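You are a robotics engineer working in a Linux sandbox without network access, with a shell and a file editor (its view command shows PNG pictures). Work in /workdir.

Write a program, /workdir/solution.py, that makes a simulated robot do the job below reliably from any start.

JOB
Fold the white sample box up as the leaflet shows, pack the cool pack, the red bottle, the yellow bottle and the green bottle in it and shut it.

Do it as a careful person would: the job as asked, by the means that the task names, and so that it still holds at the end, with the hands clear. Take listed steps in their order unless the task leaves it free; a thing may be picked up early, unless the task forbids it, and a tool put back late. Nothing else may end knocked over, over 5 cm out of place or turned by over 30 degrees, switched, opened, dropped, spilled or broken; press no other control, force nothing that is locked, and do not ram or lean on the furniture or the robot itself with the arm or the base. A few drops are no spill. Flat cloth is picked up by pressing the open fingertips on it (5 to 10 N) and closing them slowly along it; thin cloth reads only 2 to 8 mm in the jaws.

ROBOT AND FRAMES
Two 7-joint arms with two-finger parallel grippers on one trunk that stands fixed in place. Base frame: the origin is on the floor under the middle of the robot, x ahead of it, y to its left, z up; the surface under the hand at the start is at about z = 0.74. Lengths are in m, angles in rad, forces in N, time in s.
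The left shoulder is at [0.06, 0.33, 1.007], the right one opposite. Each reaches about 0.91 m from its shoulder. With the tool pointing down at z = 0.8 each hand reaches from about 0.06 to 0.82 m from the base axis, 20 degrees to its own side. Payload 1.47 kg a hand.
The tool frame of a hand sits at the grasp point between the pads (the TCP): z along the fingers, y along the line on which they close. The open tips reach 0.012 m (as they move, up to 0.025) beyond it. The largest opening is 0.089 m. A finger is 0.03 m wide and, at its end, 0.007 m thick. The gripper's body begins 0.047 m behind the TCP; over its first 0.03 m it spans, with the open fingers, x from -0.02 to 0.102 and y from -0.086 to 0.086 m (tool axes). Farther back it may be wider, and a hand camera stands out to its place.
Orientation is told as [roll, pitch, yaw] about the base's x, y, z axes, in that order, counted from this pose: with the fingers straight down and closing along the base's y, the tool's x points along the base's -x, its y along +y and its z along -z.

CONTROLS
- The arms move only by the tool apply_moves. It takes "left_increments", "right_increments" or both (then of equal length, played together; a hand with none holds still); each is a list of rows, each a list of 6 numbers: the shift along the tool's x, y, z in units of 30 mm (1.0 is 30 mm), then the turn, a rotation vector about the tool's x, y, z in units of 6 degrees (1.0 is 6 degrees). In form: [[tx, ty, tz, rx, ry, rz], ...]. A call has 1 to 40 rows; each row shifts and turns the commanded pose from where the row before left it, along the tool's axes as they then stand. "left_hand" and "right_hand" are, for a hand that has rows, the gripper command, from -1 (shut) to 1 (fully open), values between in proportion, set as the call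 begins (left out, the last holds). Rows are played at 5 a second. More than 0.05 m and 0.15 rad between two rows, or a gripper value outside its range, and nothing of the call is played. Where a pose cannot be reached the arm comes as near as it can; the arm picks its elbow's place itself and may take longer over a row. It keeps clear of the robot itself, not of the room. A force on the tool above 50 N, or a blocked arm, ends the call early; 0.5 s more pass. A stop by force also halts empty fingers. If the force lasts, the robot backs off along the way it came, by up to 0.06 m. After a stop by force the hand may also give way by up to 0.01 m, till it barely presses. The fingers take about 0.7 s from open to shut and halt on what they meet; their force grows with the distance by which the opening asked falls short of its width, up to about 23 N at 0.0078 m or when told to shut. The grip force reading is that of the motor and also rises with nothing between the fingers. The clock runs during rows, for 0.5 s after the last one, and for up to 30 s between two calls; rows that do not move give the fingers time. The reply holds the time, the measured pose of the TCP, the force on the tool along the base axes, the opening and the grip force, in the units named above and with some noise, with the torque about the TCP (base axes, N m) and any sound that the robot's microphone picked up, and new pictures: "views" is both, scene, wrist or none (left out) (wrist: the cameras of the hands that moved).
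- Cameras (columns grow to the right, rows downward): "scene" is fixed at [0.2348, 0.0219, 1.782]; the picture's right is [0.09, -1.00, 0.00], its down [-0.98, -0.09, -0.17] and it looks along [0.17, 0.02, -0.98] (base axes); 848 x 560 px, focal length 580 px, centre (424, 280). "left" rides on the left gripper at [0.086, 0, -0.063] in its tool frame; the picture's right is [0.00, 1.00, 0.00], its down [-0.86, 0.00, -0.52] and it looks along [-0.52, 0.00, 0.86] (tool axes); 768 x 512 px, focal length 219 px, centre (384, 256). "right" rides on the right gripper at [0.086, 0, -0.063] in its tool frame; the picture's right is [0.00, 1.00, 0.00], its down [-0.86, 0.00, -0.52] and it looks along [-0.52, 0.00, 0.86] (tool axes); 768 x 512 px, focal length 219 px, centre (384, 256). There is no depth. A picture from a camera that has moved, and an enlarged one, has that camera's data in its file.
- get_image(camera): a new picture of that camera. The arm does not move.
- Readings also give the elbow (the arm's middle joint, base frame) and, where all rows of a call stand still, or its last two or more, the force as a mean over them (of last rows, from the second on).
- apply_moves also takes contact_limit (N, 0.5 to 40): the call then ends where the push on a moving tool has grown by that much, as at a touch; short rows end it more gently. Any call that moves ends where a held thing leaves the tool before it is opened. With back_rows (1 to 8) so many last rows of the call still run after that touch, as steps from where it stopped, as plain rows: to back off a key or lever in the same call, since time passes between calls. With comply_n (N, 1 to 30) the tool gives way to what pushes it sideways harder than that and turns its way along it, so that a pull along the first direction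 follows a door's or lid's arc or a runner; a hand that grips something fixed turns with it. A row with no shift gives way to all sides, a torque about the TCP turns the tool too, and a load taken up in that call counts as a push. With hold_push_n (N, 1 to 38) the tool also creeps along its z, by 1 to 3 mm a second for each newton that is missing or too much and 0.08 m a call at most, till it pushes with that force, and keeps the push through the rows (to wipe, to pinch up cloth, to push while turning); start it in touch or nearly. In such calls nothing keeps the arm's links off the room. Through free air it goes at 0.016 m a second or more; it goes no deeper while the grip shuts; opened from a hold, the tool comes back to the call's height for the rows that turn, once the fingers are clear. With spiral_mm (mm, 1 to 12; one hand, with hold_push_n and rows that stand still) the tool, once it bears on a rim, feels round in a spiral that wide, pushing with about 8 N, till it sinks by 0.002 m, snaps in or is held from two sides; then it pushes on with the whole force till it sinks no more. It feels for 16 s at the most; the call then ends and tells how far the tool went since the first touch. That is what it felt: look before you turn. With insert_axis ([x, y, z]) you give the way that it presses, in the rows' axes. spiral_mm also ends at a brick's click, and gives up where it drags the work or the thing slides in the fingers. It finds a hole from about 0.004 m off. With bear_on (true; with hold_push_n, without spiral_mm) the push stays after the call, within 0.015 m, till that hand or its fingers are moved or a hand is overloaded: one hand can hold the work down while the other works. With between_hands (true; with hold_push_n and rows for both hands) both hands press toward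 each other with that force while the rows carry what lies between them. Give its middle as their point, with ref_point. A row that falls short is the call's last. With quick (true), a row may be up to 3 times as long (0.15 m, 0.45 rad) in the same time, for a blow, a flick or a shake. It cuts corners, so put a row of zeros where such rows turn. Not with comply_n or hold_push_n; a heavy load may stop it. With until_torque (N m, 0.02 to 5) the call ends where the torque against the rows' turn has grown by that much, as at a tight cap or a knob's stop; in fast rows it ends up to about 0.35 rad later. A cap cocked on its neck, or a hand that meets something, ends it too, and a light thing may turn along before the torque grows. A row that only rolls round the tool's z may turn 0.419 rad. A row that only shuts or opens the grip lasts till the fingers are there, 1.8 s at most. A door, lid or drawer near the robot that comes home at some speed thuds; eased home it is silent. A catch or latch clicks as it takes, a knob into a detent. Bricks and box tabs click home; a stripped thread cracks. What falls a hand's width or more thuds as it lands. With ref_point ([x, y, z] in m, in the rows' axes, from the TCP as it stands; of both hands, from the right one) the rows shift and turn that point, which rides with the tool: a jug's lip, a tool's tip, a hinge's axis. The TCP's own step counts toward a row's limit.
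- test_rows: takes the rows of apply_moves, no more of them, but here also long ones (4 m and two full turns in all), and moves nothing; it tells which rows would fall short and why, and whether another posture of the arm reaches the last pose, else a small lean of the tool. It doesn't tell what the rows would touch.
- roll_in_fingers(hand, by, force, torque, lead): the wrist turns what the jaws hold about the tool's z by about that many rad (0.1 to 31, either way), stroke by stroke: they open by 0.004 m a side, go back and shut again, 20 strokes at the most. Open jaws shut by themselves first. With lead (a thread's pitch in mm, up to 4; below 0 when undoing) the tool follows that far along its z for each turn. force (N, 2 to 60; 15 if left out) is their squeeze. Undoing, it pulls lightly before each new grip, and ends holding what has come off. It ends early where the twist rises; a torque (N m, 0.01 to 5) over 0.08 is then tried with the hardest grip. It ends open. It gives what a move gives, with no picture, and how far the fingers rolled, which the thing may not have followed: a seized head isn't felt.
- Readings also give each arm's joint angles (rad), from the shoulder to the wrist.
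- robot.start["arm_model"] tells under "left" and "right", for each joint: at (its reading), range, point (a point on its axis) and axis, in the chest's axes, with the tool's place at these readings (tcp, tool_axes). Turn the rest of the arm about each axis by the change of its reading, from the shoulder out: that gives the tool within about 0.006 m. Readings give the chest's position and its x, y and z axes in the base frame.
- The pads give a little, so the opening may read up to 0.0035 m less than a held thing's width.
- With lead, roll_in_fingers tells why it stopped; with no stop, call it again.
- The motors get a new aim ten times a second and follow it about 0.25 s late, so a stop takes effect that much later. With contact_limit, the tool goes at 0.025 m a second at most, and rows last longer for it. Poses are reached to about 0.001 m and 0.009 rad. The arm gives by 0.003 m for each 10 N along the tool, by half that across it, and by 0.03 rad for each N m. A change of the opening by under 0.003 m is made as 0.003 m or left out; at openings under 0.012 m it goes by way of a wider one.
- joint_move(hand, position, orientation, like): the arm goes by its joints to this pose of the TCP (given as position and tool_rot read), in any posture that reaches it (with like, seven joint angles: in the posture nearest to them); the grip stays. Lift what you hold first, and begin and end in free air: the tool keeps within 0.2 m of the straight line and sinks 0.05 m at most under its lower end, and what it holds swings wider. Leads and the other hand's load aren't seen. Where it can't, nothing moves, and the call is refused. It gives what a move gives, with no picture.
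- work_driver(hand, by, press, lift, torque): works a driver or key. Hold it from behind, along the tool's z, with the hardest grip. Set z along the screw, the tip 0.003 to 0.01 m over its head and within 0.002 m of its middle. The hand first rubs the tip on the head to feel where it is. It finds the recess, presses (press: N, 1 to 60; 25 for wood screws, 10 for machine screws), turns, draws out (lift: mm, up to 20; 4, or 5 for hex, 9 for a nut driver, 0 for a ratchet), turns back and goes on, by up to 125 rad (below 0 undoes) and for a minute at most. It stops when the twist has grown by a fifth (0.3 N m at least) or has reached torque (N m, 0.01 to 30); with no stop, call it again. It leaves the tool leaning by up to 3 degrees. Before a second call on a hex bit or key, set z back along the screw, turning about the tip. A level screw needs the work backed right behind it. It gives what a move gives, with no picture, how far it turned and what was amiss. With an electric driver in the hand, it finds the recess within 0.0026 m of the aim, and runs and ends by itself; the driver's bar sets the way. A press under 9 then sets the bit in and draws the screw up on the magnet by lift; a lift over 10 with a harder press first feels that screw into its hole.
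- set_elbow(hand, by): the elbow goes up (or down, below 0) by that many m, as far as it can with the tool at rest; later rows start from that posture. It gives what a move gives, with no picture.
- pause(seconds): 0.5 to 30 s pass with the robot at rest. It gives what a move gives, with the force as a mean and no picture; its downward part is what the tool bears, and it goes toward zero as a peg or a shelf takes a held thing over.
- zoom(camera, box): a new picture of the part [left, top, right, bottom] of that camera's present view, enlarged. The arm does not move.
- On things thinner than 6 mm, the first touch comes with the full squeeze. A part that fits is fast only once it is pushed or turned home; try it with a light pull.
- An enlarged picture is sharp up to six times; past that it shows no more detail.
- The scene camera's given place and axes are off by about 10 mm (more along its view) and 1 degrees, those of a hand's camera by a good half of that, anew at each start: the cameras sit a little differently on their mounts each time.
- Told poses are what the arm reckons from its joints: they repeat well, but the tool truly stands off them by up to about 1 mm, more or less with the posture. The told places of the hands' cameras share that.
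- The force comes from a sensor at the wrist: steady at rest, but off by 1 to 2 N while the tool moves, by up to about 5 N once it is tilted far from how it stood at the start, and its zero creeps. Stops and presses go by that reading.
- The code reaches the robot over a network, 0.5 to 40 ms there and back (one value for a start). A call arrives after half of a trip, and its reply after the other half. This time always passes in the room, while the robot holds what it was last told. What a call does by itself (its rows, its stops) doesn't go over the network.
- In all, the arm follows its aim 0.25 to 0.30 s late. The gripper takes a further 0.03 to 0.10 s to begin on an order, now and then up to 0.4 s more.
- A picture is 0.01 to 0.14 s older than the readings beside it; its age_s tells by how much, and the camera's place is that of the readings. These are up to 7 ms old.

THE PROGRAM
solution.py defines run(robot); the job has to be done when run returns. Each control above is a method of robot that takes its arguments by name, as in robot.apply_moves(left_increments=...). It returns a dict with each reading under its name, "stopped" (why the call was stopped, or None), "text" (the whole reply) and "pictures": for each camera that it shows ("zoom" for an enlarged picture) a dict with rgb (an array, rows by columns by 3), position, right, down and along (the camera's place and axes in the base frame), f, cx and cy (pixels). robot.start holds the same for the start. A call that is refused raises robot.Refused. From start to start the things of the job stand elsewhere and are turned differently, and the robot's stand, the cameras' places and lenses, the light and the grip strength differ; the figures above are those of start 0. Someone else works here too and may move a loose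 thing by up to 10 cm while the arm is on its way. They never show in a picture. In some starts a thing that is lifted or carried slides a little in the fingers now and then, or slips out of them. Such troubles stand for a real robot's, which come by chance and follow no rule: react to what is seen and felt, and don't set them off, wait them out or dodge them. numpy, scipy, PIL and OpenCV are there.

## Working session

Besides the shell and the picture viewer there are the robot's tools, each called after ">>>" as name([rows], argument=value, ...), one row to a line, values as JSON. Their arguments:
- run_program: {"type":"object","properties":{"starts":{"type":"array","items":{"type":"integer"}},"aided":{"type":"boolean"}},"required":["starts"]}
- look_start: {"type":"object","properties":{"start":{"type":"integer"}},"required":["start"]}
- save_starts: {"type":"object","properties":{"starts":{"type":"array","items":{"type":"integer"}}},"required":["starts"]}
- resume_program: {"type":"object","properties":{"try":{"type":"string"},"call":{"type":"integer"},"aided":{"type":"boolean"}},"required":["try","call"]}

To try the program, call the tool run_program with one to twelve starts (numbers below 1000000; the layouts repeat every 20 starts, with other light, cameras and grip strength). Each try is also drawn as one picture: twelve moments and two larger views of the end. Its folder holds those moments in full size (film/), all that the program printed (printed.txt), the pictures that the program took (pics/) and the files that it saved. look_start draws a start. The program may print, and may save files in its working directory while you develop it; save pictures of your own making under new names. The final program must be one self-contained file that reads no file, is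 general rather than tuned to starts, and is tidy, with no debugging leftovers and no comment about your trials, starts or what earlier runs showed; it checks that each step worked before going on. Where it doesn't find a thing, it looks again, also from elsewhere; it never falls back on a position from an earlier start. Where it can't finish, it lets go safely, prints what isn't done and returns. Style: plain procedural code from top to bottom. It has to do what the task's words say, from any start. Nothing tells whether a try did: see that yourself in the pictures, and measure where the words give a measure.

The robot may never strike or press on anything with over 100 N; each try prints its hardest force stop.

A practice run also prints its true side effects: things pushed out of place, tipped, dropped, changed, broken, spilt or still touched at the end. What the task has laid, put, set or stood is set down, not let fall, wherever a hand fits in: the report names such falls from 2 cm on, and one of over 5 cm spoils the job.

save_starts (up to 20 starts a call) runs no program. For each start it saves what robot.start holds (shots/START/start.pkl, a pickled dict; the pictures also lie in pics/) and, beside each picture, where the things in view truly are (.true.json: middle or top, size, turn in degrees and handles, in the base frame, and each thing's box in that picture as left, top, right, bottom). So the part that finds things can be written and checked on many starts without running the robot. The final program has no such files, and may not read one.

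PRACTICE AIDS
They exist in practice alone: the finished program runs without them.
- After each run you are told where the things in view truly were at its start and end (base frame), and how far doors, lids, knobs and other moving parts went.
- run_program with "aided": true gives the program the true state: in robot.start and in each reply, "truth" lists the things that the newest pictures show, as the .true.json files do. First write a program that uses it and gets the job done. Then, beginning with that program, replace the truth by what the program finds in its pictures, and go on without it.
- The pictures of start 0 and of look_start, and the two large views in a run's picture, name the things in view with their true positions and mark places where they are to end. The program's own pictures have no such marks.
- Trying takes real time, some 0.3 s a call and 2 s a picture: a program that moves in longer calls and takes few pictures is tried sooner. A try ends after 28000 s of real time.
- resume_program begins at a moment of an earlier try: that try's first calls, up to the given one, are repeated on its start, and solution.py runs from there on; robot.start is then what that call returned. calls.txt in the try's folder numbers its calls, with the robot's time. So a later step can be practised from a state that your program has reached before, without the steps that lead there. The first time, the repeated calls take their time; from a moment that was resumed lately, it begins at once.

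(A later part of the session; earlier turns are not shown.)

View /tmp/m.png

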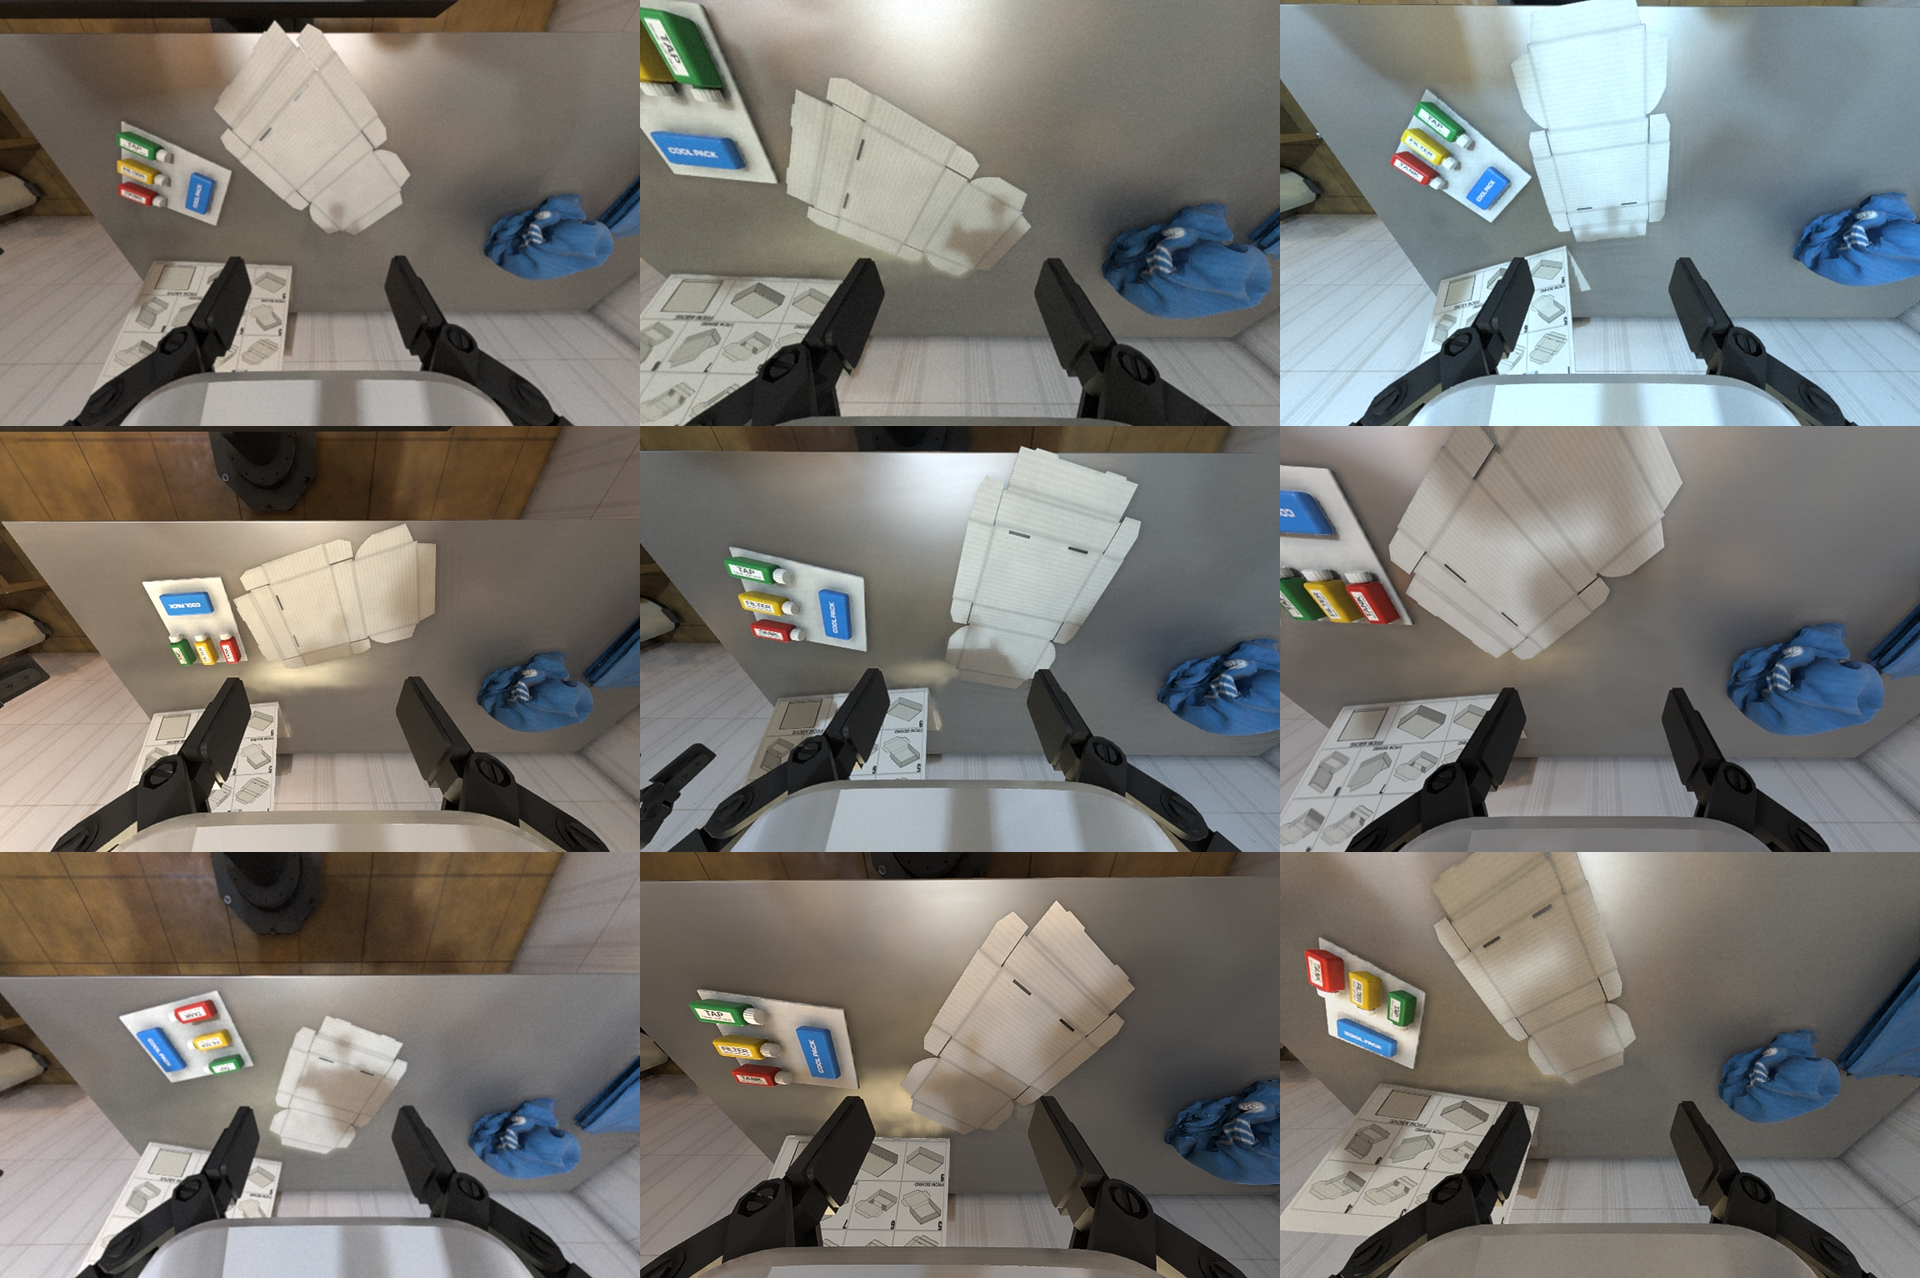

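```bash
cd /workdir; ls; ls dev; wc -l dev/*.py; cat dev/base.py dev/kin.py
```

```text
dev
pics
runs
shots
solution.py
start0
base.py
e1.py
e10.py
e11.py
e12.py
e13.py
e14.py
e15.py
e16.py
e17.py
e2.py
e3.py
e4.py
e5.py
e6.py
e7.py
e8.py
e9.py
fitk.py
grip_rect.py
kin.py
mk.sh
mont.py
ops.py
ortho.py
outl.py
   83 dev/base.py
   26 dev/e1.py
   49 dev/e10.py
   58 dev/e11.py
   60 dev/e12.py
   60 dev/e13.py
   66 dev/e14.py
   79 dev/e15.py
   82 dev/e16.py
   80 dev/e17.py
   24 dev/e2.py
   16 dev/e3.py
   17 dev/e4.py
    8 dev/e5.py
    4 dev/e6.py
   13 dev/e7.py
    3 dev/e8.py
   59 dev/e9.py
   26 dev/fitk.py
   21 dev/grip_rect.py
   70 dev/kin.py
    8 dev/mont.py
  156 dev/ops.py
   19 dev/ortho.py
   19 dev/outl.py
 1106 total
import numpy as np, pickle
from PIL import Image
from scipy.spatial.transform import Rotation as Rot
np.set_printoptions(precision=4, suppress=True, linewidth=170)
R0 = np.diag([-1.0, 1.0, -1.0])
def rx(d): return Rot.from_euler('x', d, degrees=True).as_matrix()
def ry(d): return Rot.from_euler('y', d, degrees=True).as_matrix()
def rz(d): return Rot.from_euler('z', d, degrees=True).as_matrix()
class S: pass
G = S()
def meas(h, r=None):
    r = r or G.last
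    return np.array(r[h+'_position']), Rot.from_euler('xyz', r[h+'_tool_rot']).as_matrix() @ R0
def init(robot, n=0):
    G.off = {}; G.c = np.zeros(3); G.Rb = np.eye(3)
    G.robot = robot; G.last = robot.start; G.cmd = {h: meas(h) for h in ('left', 'right')}; G.T = {}; G.n = 0; G.calls = -1
    upd(robot.start); G.start0 = robot.start if 'arm_model' in robot.start else pickle.load(open(f'/workdir/shots/{n}/start.pkl', 'rb'))
def upd(r):
    G.calls += 1
    for t in r.get('truth', []) or []:
        G.T[t['name'].replace('white sample ', '')] = dict(t, n=G.calls)
def seg(a, b, n):
    rv = Rot.from_matrix(a[1].T @ b[1]).as_rotvec()
    return [(a[0] + (b[0]-a[0])*k/n, a[1] @ Rot.from_rotvec(rv*k/n).as_matrix()) for k in range(1, n+1)]
def need(a, b, step, turn):
    return max(1, int(np.ceil(np.linalg.norm(b[0]-a[0])/step-1e-9)), int(np.ceil(Rot.from_matrix(a[1].T @ b[1]).magnitude()/turn-1e-9)))
def rows(a, path):
    out = []
    for b in path:
        out.append(list(a[1].T @ (b[0]-a[0])/0.03) + list(np.degrees(Rot.from_matrix(a[1].T @ b[1]).as_rotvec())/6))
        a = b
    return [[float(v) for v in r] for r in out]
def go(left=None, right=None, step=0.03, turn=0.12, lg=None, rg=None, hold=0, **kw):
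    W = {h: ([w] if isinstance(w, tuple) else list(w)) for h, w in (('left', left), ('right', right)) if w is not None}
    for h, g in (('left', lg), ('right', rg)):
        if g is not None and h not in W: W[h] = [G.cmd[h]]
    m = max(len(w) for w in W.values())
    P = {h: [] for h in W}; cur = {h: G.cmd[h] for h in W}
    for i in range(m):
        tg = {h: W[h][min(i, len(W[h])-1)] for h in W}
        n = max(need(cur[h], tg[h], step, turn) for h in W)
        for h in W: P[h] += seg(cur[h], tg[h], n); cur[h] = tg[h]
    for h in W: P[h] += [cur[h]]*hold
    N = len(next(iter(P.values())))
    for s in range(0, N, 40):
        a = dict(kw)
        if s+40 < N: a.pop('views', None)
        for h in W: a[h+'_increments'] = rows(G.cmd[h], P[h][s:s+40])
        if lg is not None: a['left_hand'] = lg
        if rg is not None: a['right_hand'] = rg
        r = G.robot.apply_moves(**a); G.last = r; upd(r); G.n += 1
        for h in W: G.cmd[h] = P[h][s:s+40][-1]
        for k in r:
            if 'sound' in k or 'heard' in k: print('SOUND', k, r[k])
        if any(k in r['text'] for k in ('click', 'sound', 'heard', 'thud')): print('TEXT', [l for l in r['text'].split('\n') if any(k in l for k in ('click', 'sound', 'heard', 'thud'))])
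        if r['stopped']:
            print('STOP', r['stopped'])
            for h in G.cmd: G.cmd[h] = meas(h)
            if 'left the tool' not in r['stopped']: raise RuntimeError('stopped')
    for h in W:
        e = np.linalg.norm(meas(h)[0]-G.cmd[h][0])
        if e > 0.02 and np.linalg.norm(r[h+'_force']) < 8: print('short', h, round(e, 4), r[h+'_joint angles'])
    return r
def pic(cam, name=None):
    r = G.robot.get_image(camera=cam); upd(r)
    p = r['pictures'][cam]
    if name: keep(p, name)
    return p
def keep(p, name):
    Image.fromarray(p['rgb']).save(name+'.png'); pickle.dump({k: v for k, v in p.items() if k != 'rgb'}, open(name+'.pkl', 'wb'))
def zoom(cam, box, name=None):
    W, H = (848, 560) if cam == 'scene' else (768, 512)
    box = np.clip(box, 0, [W, H, W, H])
    r = G.robot.zoom(camera=cam, box=[float(v) for v in box]); upd(r)
    p = r['pictures']['zoom']
    if name: keep(p, name)
    return p
def proj(p, X):
    d = np.asarray(X) - p['position']
    z = d @ p['along']
    return np.stack([p['cx'] + p['f']*(d @ p['right'])/z, p['cy'] + p['f']*(d @ p['down'])/z], -1)
def angles():
    return {k[4:]: t['now'] for k, t in G.T.items() if 'now' in t}
def skew(a): return np.array([[0, -a[2], a[1]], [a[2], 0, -a[0]], [-a[1], a[0], 0]])
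class Arm:
    def __init__(s, start, h):
        m = start['arm_model'][h]; C = np.array(start['chest position']); A = np.array(start['chest axes']).T
        s.at = np.array(m['at']); s.lo, s.hi = np.array(m['range']).T
        s.P = C + np.array(m['point']) @ A.T; s.A = np.array(m['axis']) @ A.T; s.A /= np.linalg.norm(s.A, axis=1)[:, None]
        s.tcp = C + A @ m['tcp']; s.R = Rot.from_matrix(A @ np.array(m['tool_axes']).T).as_matrix()
        s.K = [skew(a) for a in s.A]; s.K2 = [k @ k for k in s.K]
    def fk(s, q):
        R = np.eye(3); t = np.zeros(3); P = np.zeros((7, 3)); A = np.zeros((7, 3))
        for i in range(7):
            P[i] = R @ s.P[i] + t; A[i] = R @ s.A[i]; d = q[i]-s.at[i]
            R = R @ (np.eye(3) + np.sin(d)*s.K[i] + (1-np.cos(d))*s.K2[i]); t = P[i] - R @ s.P[i]
        return R @ s.tcp + t, R @ s.R, P, A
    def ik(s, pose, q, n=60, pref=None):
        q = np.array(q, float)
        for it in range(n):
            p, R, P, A = s.fk(q)
            e = np.r_[pose[0]-p, 0.2*Rot.from_matrix(pose[1] @ R.T).as_rotvec()]
            err = np.linalg.norm(e)
            if err < 2e-4 and (pref is None or it > 12): break
            J = np.vstack([np.cross(A, p-P).T, 0.2*A.T])
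            Ji = J.T @ np.linalg.inv(J @ J.T + 1e-4*np.eye(6))
            dq = Ji @ (e*min(1, 0.1/err))
            if pref is not None and it < n-10: dq += (np.eye(7)-Ji @ J) @ ((pref-q)*[0.0,0.05,0.3,0.0,0.1,0.05,0.02])
            q = np.clip(q + dq*min(1, 0.4/(abs(dq).max()+1e-9)), s.lo+0.05, s.hi-0.05)
        return q, err
    def solve(s, pose):
        d = pose[0]-s.P[0]; a = np.arctan2(d[1], d[0])*s.A[0][2]
        best = None
        for j7 in (0, -2, 2):
            for j5 in (0, -1.2, 1.2):
                q0 = np.array([a, 0, 0, 1.8, j5, 1.3, j7]); q, e = s.ik(pose, q0, pref=np.array([a, 0, 0, 1.8, 0, 1.3, 0]))
                if e < 1e-3:
                    c = -min((q-s.lo).min(), (s.hi-q).min()) + 0.2*abs(q[2])
                    if best is None or c < best[0]: best = (c, q)
            if best is not None and best[0] < -0.5: break
        return None if best is None else best[1]
def jmove(h, pose):
    arm = Arm(G.start0, h); q = arm.solve(pose)
    print('jm', h, q.round(2))
    r = G.robot.joint_move(hand=h, position=[float(v) for v in pose[0]], orientation=[float(v) for v in Rot.from_matrix(pose[1] @ R0.T).as_euler('xyz')], like=[float(v) for v in q])
    G.last = r; G.cmd[h] = pose; upd(r)
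    return r
def tipz(gap): return 0.012 + 0.055*np.sqrt(1-((gap/2-0.009)/0.055)**2) - 0.04204
def gcmd(gap): return float(np.clip(2*gap/0.0888-1, -1, 1))
def frame(z, x):
    z = np.array(z, float); z /= np.linalg.norm(z); x = np.array(x, float); x -= z*(x @ z); x /= np.linalg.norm(x)
    return np.stack([x, np.cross(z, x), z], 1)
def BP(tip, R, off=(0, 0), gap=0.0):
    """pose whose finger point (mm, tool x/y at tip level) lies at tip (mm, box frame, z from the table)"""
    Rw = G.Rb @ R
    return G.c + G.Rb @ np.array(tip, float)/1000 - Rw @ [off[0]/1000, off[1]/1000, tipz(gap)], Rw
PIV = {'box left side': (-96.5, 0), 'box right side': (96.5, 0), 'box front wall': (0, -69), 'box back wall': (0, 69)}
def setbox():
    b = G.T['box']; A = [(0, 0)]; B = [b['centre'][:2]]
    for k, v in PIV.items():
        if k in G.T and G.T[k]['n'] == b['n']: A.append(v); B.append(G.T[k]['pivot'][:2])
    A = np.array(A)/1000; B = np.array(B); y = b['yaw']
    if len(A) > 3:
        H = (A-A.mean(0)).T @ (B-B.mean(0)); y2 = np.degrees(np.arctan2(H[0, 1]-H[1, 0], H[0, 0]+H[1, 1])); y += np.clip((y2-y+180) % 360-180, -0.5, 0.5)*0.7
    G.Rb = rz(y); G.yaw = y; G.c = np.r_[(B - A @ G.Rb[:2, :2].T).mean(0), 0.74]
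def tipnow(h):
    p, R = meas(h); return 1000*G.Rb.T @ (p + R[:, 2]*tipz(G.last[h+'_finger_gap']) - G.c)
def F(h): return G.Rb.T @ np.array(G.last.get(h+'_mean force', G.last[h+'_force']))
def rep(tag=''):
    print(tag, 'L', tipnow('left').round(1), F('left').round(2), 'R', tipnow('right').round(1), F('right').round(2))
def ang(names=None):
    a = angles(); b = G.T['box']
    print('   ', {k: v for k, v in a.items() if abs(v) > 0.4}, (1000*G.Rb.T @ (np.array(b['centre'])-G.c)).round(0), b['yaw'], b['tilt'], 't %.0f' % G.last['time'], 'call', G.calls)
```

```bash
cd /workdir; cat dev/ops.py dev/e7.py
```

```text
QUIET = True
UP = np.array([0, 0, 1.0]); EX = np.array([1.0, 0, 0]); EY = np.array([0, 1.0, 0])
GIVE = np.array([0.9, 0.78, 1.05, 1.25, 0.8, 1.2, 1.0])*1e-3
def unit(v): v = np.array(v, float); return v/np.linalg.norm(v)
def axrot(a, d): return Rot.from_rotvec(unit(a)*np.radians(d)).as_matrix()
def cs(d): return np.cos(np.radians(d)), np.sin(np.radians(d))
def V(*a): return np.array(a, float)
def mv(h, w, **kw): return go(**{h: w}, **kw)
def grip(h, gap, hold=4, **kw): return go(**{h[0]+'g': gcmd(gap)}, hold=hold, **kw)
def other(h): return 'left' if h == 'right' else 'right'
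def look(tag='', cam='scene', name=None):
    pic(cam, name); print(tag, end=' '); ang()
def comp(h):
    """mm of give for each N on the tip, box axes"""
    p, R, P, A = Arm(G.start0, h).fk(np.array(G.last[h+'_joint angles']))
    J = np.cross(A, p + R[:, 2]*0.024 - P).T
    return G.Rb.T @ (1000*(J*GIVE) @ J.T + 0.19*np.eye(3) + 0.08*np.outer(R[:, 2], R[:, 2])) @ G.Rb
def shift(h, d):
    p, R = G.cmd[h]; return (p + G.Rb @ np.array(d, float)/1000, R)
def reach(R, m): return 15*abs(m @ R[:, 0]) + 7*abs(m @ R[:, 1])
def press(h, xy, R, force=25, z=3.4):
    t = V(*xy, z+reach(R, UP)*0.9)
    down(h, BP(t+UP*8, R)); F0 = F(h)
    mv(h, [BP(t, R), BP(t - comp(h) @ UP*force, R)], step=0.004, hold=2)
    for i in range(3):
        e = F(h) - F0 - UP*force
        if np.linalg.norm(e) < 3.5: break
        mv(h, shift(h, comp(h) @ e), hold=2)
    G.off[h] = BP(t+UP*1, R)
    print('press', h, i, tipnow(h).round(1), (F(h)-F0).round(1))
def down(h, w): mv(h, w, step=0.02, hold=2, contact_limit=6)
def unpress(h, dz=70):
    p, R = G.off[h]; mv(h, G.off[h], step=0.006); mv(h, (p+UP*dz/1000, R))
def rise(h, dz=100): mv(h, shift(h, UP*dz))
def lift(h, R, hinge, out, L, force, tan, upto, stops=(12.5,), gap=0.0):
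    hinge = np.array(hinge, float); out = np.array(out, float)
    e = hinge + out*(L+reach(R, out)+500*gap); e[2] = 0.4
    down(h, BP(e+out*6+UP*5, R, gap=gap)); F0 = F(h); C = comp(h)
    mv(h, [BP(e+out*6-C @ UP*4, R, gap=gap), BP(e-out*3.5-C @ UP*4, R, gap=gap)], step=0.003, hold=2)
    want = out*force + UP*2.5
    for i in range(5):
        d = F(h) - F0 - want; QUIET or print('  pre', (tipnow(h)-e).round(1), (F(h)-F0).round(1))
        if tipnow(h)[2] > 1.8: raise RuntimeError('RODE')
        if tipnow(h)[2] < -0.4: d[2] = max(d[2], 0)
        if abs(d @ out) < 0.15*force and abs(d[2]) < 2.5: break
        if (F(h)-F0) @ out < 3: mv(h, shift(h, -out*2.5), hold=2)
        else: mv(h, shift(h, C @ d), hold=2)
    t0 = tipnow(h); c0 = 1000*G.Rb.T @ (G.cmd[h][0] + G.cmd[h][1][:, 2]*tipz(gap) - G.c) + C @ (F(h)-F0)
    def axes(a):
        c, s = cs(a); return out*c + UP*s, UP*c - out*s
    def at(a):
        er, et = axes(a)
        return BP(c0 + L*(er-out) - 1.5*(et-UP) - C @ (er*force - et*tan*min(1, a/13)), R, gap=gap)
    a0 = 0
    for a in (*stops, upto):
        mv(h, [at(b) for b in np.arange(a0+2.5, a+0.1, 2.5)], step=0.01, hold=2); a0 = a
        er, et = axes(a); d = tipnow(h) - t0 + out*L; f = F(h)-F0
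        QUIET or print('  a', a, 'meas %.1f r %.1f rad %.1f tan %.1f' % (np.degrees(np.arctan2(d[2], d @ out)), np.linalg.norm(d), f @ er, -f @ et))
        c0 = c0 + C @ er*np.clip(f @ er - force, -4, 4)*0.7
    t = tipnow(h)
    mv(h, [BP(t+out*8, R), BP(e+out*5+UP*t[2], R), BP(e+out*5+UP*2.5, R)], step=0.01)
    return F0
def holdR(h): return frame([0.12, 0, -1], [0, 1, 0]) if h == 'left' else frame([-0.22, 0.3, -1], [0, 1, 0])
def fold(w, RW, hinge, out, L, hxy, RH, force=12, tan=4.5, top=168):
    h = other(w); hinge = V(*hinge, 1.5); out = V(*out, 0); half = reach(RW, out)
    go(**{h: BP([*hxy, 60], RH), w: BP(hinge+out*(L+half+6)+UP*60, RW)})
    press(h, hxy, RH, 30)
    F0 = lift(w, RW, hinge, out, L, force, tan, 45)
    r = L-7
    def at(th):
        c, sn = cs(th)
        if th < 90: return hinge + out*(L*c+1.5*sn+half) + UP*min(r, L*sn-9)
        return hinge + out*(r*c+1.5*sn+half) + UP*(r*sn-1.5*c)
    mv(w, [BP(at(t), RW) for t in range(15, 91, 5)], step=0.012, hold=2); print('  90', tipnow(w).round(1), (F(w)-F0).round(1))
    mv(w, [BP(at(t), RW) for t in np.linspace(100, top, 9)], step=0.012, hold=2); print('  top', tipnow(w).round(1), (F(w)-F0).round(1)); look('held')
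    mv(w, [BP(at(t), RW) for t in np.linspace(top, 90, 5)] + [BP(hinge+out*35+UP*(r+3), RW), BP(hinge+out*38+UP*70, RW)], step=0.015); unpress(h); look('free')
def side(s, w):
    fold(w, frame([0, 0, -1], [0, 1, 0]), (96.5*s, 0), (s, 0), 43, (-55 if s > 0 else 30, 15), holdR(other(w)))
def ear(s, t, w, top=170, hxy=None):
    """s: +1 right, t: -1 front / +1 back"""
    h = other(w); hxy = hxy or [-45 if s > 0 else 25, -25*t]; RH = holdR(h); RW = frame(-UP, EY)
    o = V(96.5*s, 65.8*t, 7)
    def at(a, gap=0, r=34):
        c, sn = cs(a); d = c*t*EY - sn*s*EX; m = -sn*t*EY - c*s*EX
        return o + r*d - m*(1.5+gap+reach(RW, m))
    go(**{h: BP([*hxy, 70], RH), w: BP(at(0, 33)+UP*60, RW)})
    press(h, hxy, RH, 20)
    down(w, BP(at(0, 33), RW)); F0 = F(w)
    mv(w, [BP(at(b), RW) for b in np.arange(0, 41, 10)], step=0.012, hold=2); print('  40', tipnow(w).round(1), (F(w)-F0).round(1)); look('held')
    mv(w, [BP(at(b), RW) for b in np.arange(50, top+1, 10)], step=0.012, hold=2); print('  top', tipnow(w).round(1), (F(w)-F0).round(1)); look('held')
    mv(w, [BP(at(b), RW) for b in np.arange(top, 69, -20)] + [BP(at(70)+UP*70, RW)]); unpress(h); look('free')
def pry(h, R, hinge, out, pt, n, force, tan, upto, stops, auto=False):
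    """pt: contact point on the flat card, n: outward normal of the contact"""
    hinge = V(*hinge, 1.5); out = V(*out, 0); n = unit([*n, 0]); L = (V(*pt, 0)-hinge) @ out
    e = V(*pt, 0.4) + n*reach(R, n)
    down(h, BP(e+n*6+UP*5, R)); F0 = F(h); C = comp(h)
    mv(h, [BP(e+n*6-C @ UP*4, R), BP(e-n*3-C @ UP*4, R)], step=0.003, hold=2)
    want = n*force + UP*2.5
    for i in range(5):
        d = F(h) - F0 - want; QUIET or print('  pre', (tipnow(h)-e).round(1), (F(h)-F0).round(1))
        if tipnow(h)[2] > 1.8: raise RuntimeError('RODE')
        if tipnow(h)[2] < -0.4: d[2] = max(d[2], 0)
        if abs(d @ n) < 0.15*force and abs(d[2]) < 2.5: break
        if (F(h)-F0) @ n < 3: mv(h, shift(h, -n*2.5), hold=2)
        else: mv(h, shift(h, C @ d), hold=2)
    t0 = tipnow(h); c0 = 1000*G.Rb.T @ (G.cmd[h][0] + G.cmd[h][1][:, 2]*tipz(0) - G.c) + C @ (F(h)-F0)
    def axes(a):
        c, s = cs(a); er = out*c + UP*s; return er, UP*c - out*s, n + (n @ out)*(er-out)
    def at(a):
        er, et, m = axes(a)
        return BP(c0 + L*(er-out) - 1.0*(et-UP) - C @ (m*force - et*tan*min(1, a/13)), R)
    a0 = 0
    for a in (*stops, upto):
        er, et, m = axes((a+a0)/2)
        kw = dict(hold_push_n=force, insert_axis=[float(v) for v in -R.T @ m]) if auto else {}
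        r = mv(h, [at(b) for b in np.linspace(a0, a, int((a-a0)/2.4)+1)[1:]], step=0.01, hold=2, **kw); a0 = a
        if auto: print(r['text'][:150].replace('\n', ' '), '...', r['text'][-200:].replace('\n', ' '))
        er, et, m = axes(a); d = tipnow(h) - t0 + out*L; f = F(h)-F0
        print('  a', a, 'meas %.1f r %.1f n %.1f tan %.1f' % (np.degrees(np.arctan2(d[2], d @ out)), np.hypot(d[2], d @ out), f @ m, -f @ et), f.round(1))
        if not auto: c0 = c0 + C @ m*np.clip(f @ m - force, -4, 4)*0.8
    look('pried'); mv(h, shift(h, n*14), step=0.005, hold=2); print('  off', (1000*(meas(h)[0]-G.cmd[h][0])).round(1)); G.cmd[h] = (meas(h)[0], G.cmd[h][1])
    return F0
def front(w='left', x0=-40):
    h = other(w); RW = frame(-UP, -EX); RH = holdR(h); half = 7
    def P(y, z): return BP([x0, y-half, z], RW)
    def see(tag):
        pic(w, 'f'+tag); pic('scene'); a = angles()
        print(tag, tipnow(w).round(1), (F(w)-F0).round(1), 'g %.1f' % (1000*G.last[w+'_finger_gap']), [a.get(k) for k in ('front wall', 'wall top', 'inner wall', 'left side', 'right side', 'left front ear', 'right front ear')])
    n = unit([-1, -0.5, 0]); R1 = frame(-UP, [n[1], -n[0], 0])
    go(**{h: BP([25, -15, 80], RH), w: BP(V(-90.4, -159.3, 80)+n*13, R1)})
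    press(h, [25, -15], RH, 32)
    F0 = pry(w, R1, (0, -69), (0, -1), (-90.4, -159.3), n[:2], 11, 3, 50, (12.5,), auto=False); look("lifted")
    if angles()["front wall"] < 10: return
    unpress(h, 10); press(h, [30, 35], RH, 25)
    mv(w, [BP([-110, -175, 60], R1), P(-170, 60)]); down(w, P(-168, 3)); F0 = F(w)
    mv(w, [P(-69-90.3*cs(a)[0]-1.5*cs(a)[1], min(75, 90.3*cs(a)[1]-12)) for a in range(10, 91, 5)], step=0.012, hold=2); see('90')
    for aa in ((10, 20, 30), (40, 50, 60), (70, 80, 90)):
        mv(w, [P(-69+30*cs(a)[1]-1.5*cs(a)[0], 44.7+30*cs(a)[0]+1.5*cs(a)[1]) for a in aa], step=0.008, hold=2); see('a%d' % aa[-1])
    g = 0.042
    mv(w, BP([x0, -54, 46], RW, gap=g), lg=gcmd(g), step=0.004, hold=3); see('open')
    for z in (36, 24, 12):
        mv(w, BP([x0, -54, z], RW, gap=g), step=0.004, hold=2); see('z%d' % z)
    unpress(h)
    r = go(left=BP([x0, -65.6, 12], RW, gap=g), lg=-1, hold=4); print([k for k in r if 'left' not in k and 'right' not in k]); see('shut')
    grip(w, 0.03); rise(w, 90); see('free')
def drag(h, c1, yaw1, s=-1, cam=1, force=18):
    R = frame(-UP, EX*cam); g = 0.0888; t = V(111*s, 178, 3.4); M = V(0, 0.057, 0)
    jmove(h, BP(t+UP*80, R, gap=g)); mv(h, BP(t+UP*6, R, gap=g), hold=2); F0 = F(h)
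    mv(h, BP(t-comp(h) @ UP*force, R, gap=g), step=0.003, hold=2); print('drag press', tipnow(h).round(1), (F(h)-F0).round(1))
    m0 = G.c+G.Rb @ M; y0 = G.yaw; m1 = V(*c1, 0.74)+rz(yaw1) @ M; n = 3; k0 = 0
    for k1 in np.linspace(0, 1, n+1)[1:]:
        W = []; d = comp(h) @ UP*force
        for k in np.linspace(k0, k1, 5)[1:]:
            G.Rb = rz(y0+k*(yaw1-y0)); G.c = m0 + k*(m1-m0) - G.Rb @ M; W.append(BP(t-d, R, gap=g))
        mv(h, W, step=0.012, turn=0.07, hold=2); k0 = k1; print('  ', (tipnow(h)-t).round(1), F(h).round(1))
    rise(h, 60); look('dragged')
def run(robot):
    init(robot); setbox()
    RR = frame([0, 0, -1], [0, 1, 0])
    jmove('left', BP([0, 20, 120], RR))
    drag('left', [0.46, 0.27], -75); setbox()
    mv('left', BP([-60, 0, 120], RR))
    jmove('right', BP([170, 0, 120], RR))
    go(lg=-1, rg=-1, hold=3)
    side(1, 'right'); setbox()
    side(-1, 'left'); setbox()
    ear(-1, -1, 'left'); setbox()
    ear(1, -1, 'right'); setbox()
    print(G.n)
```

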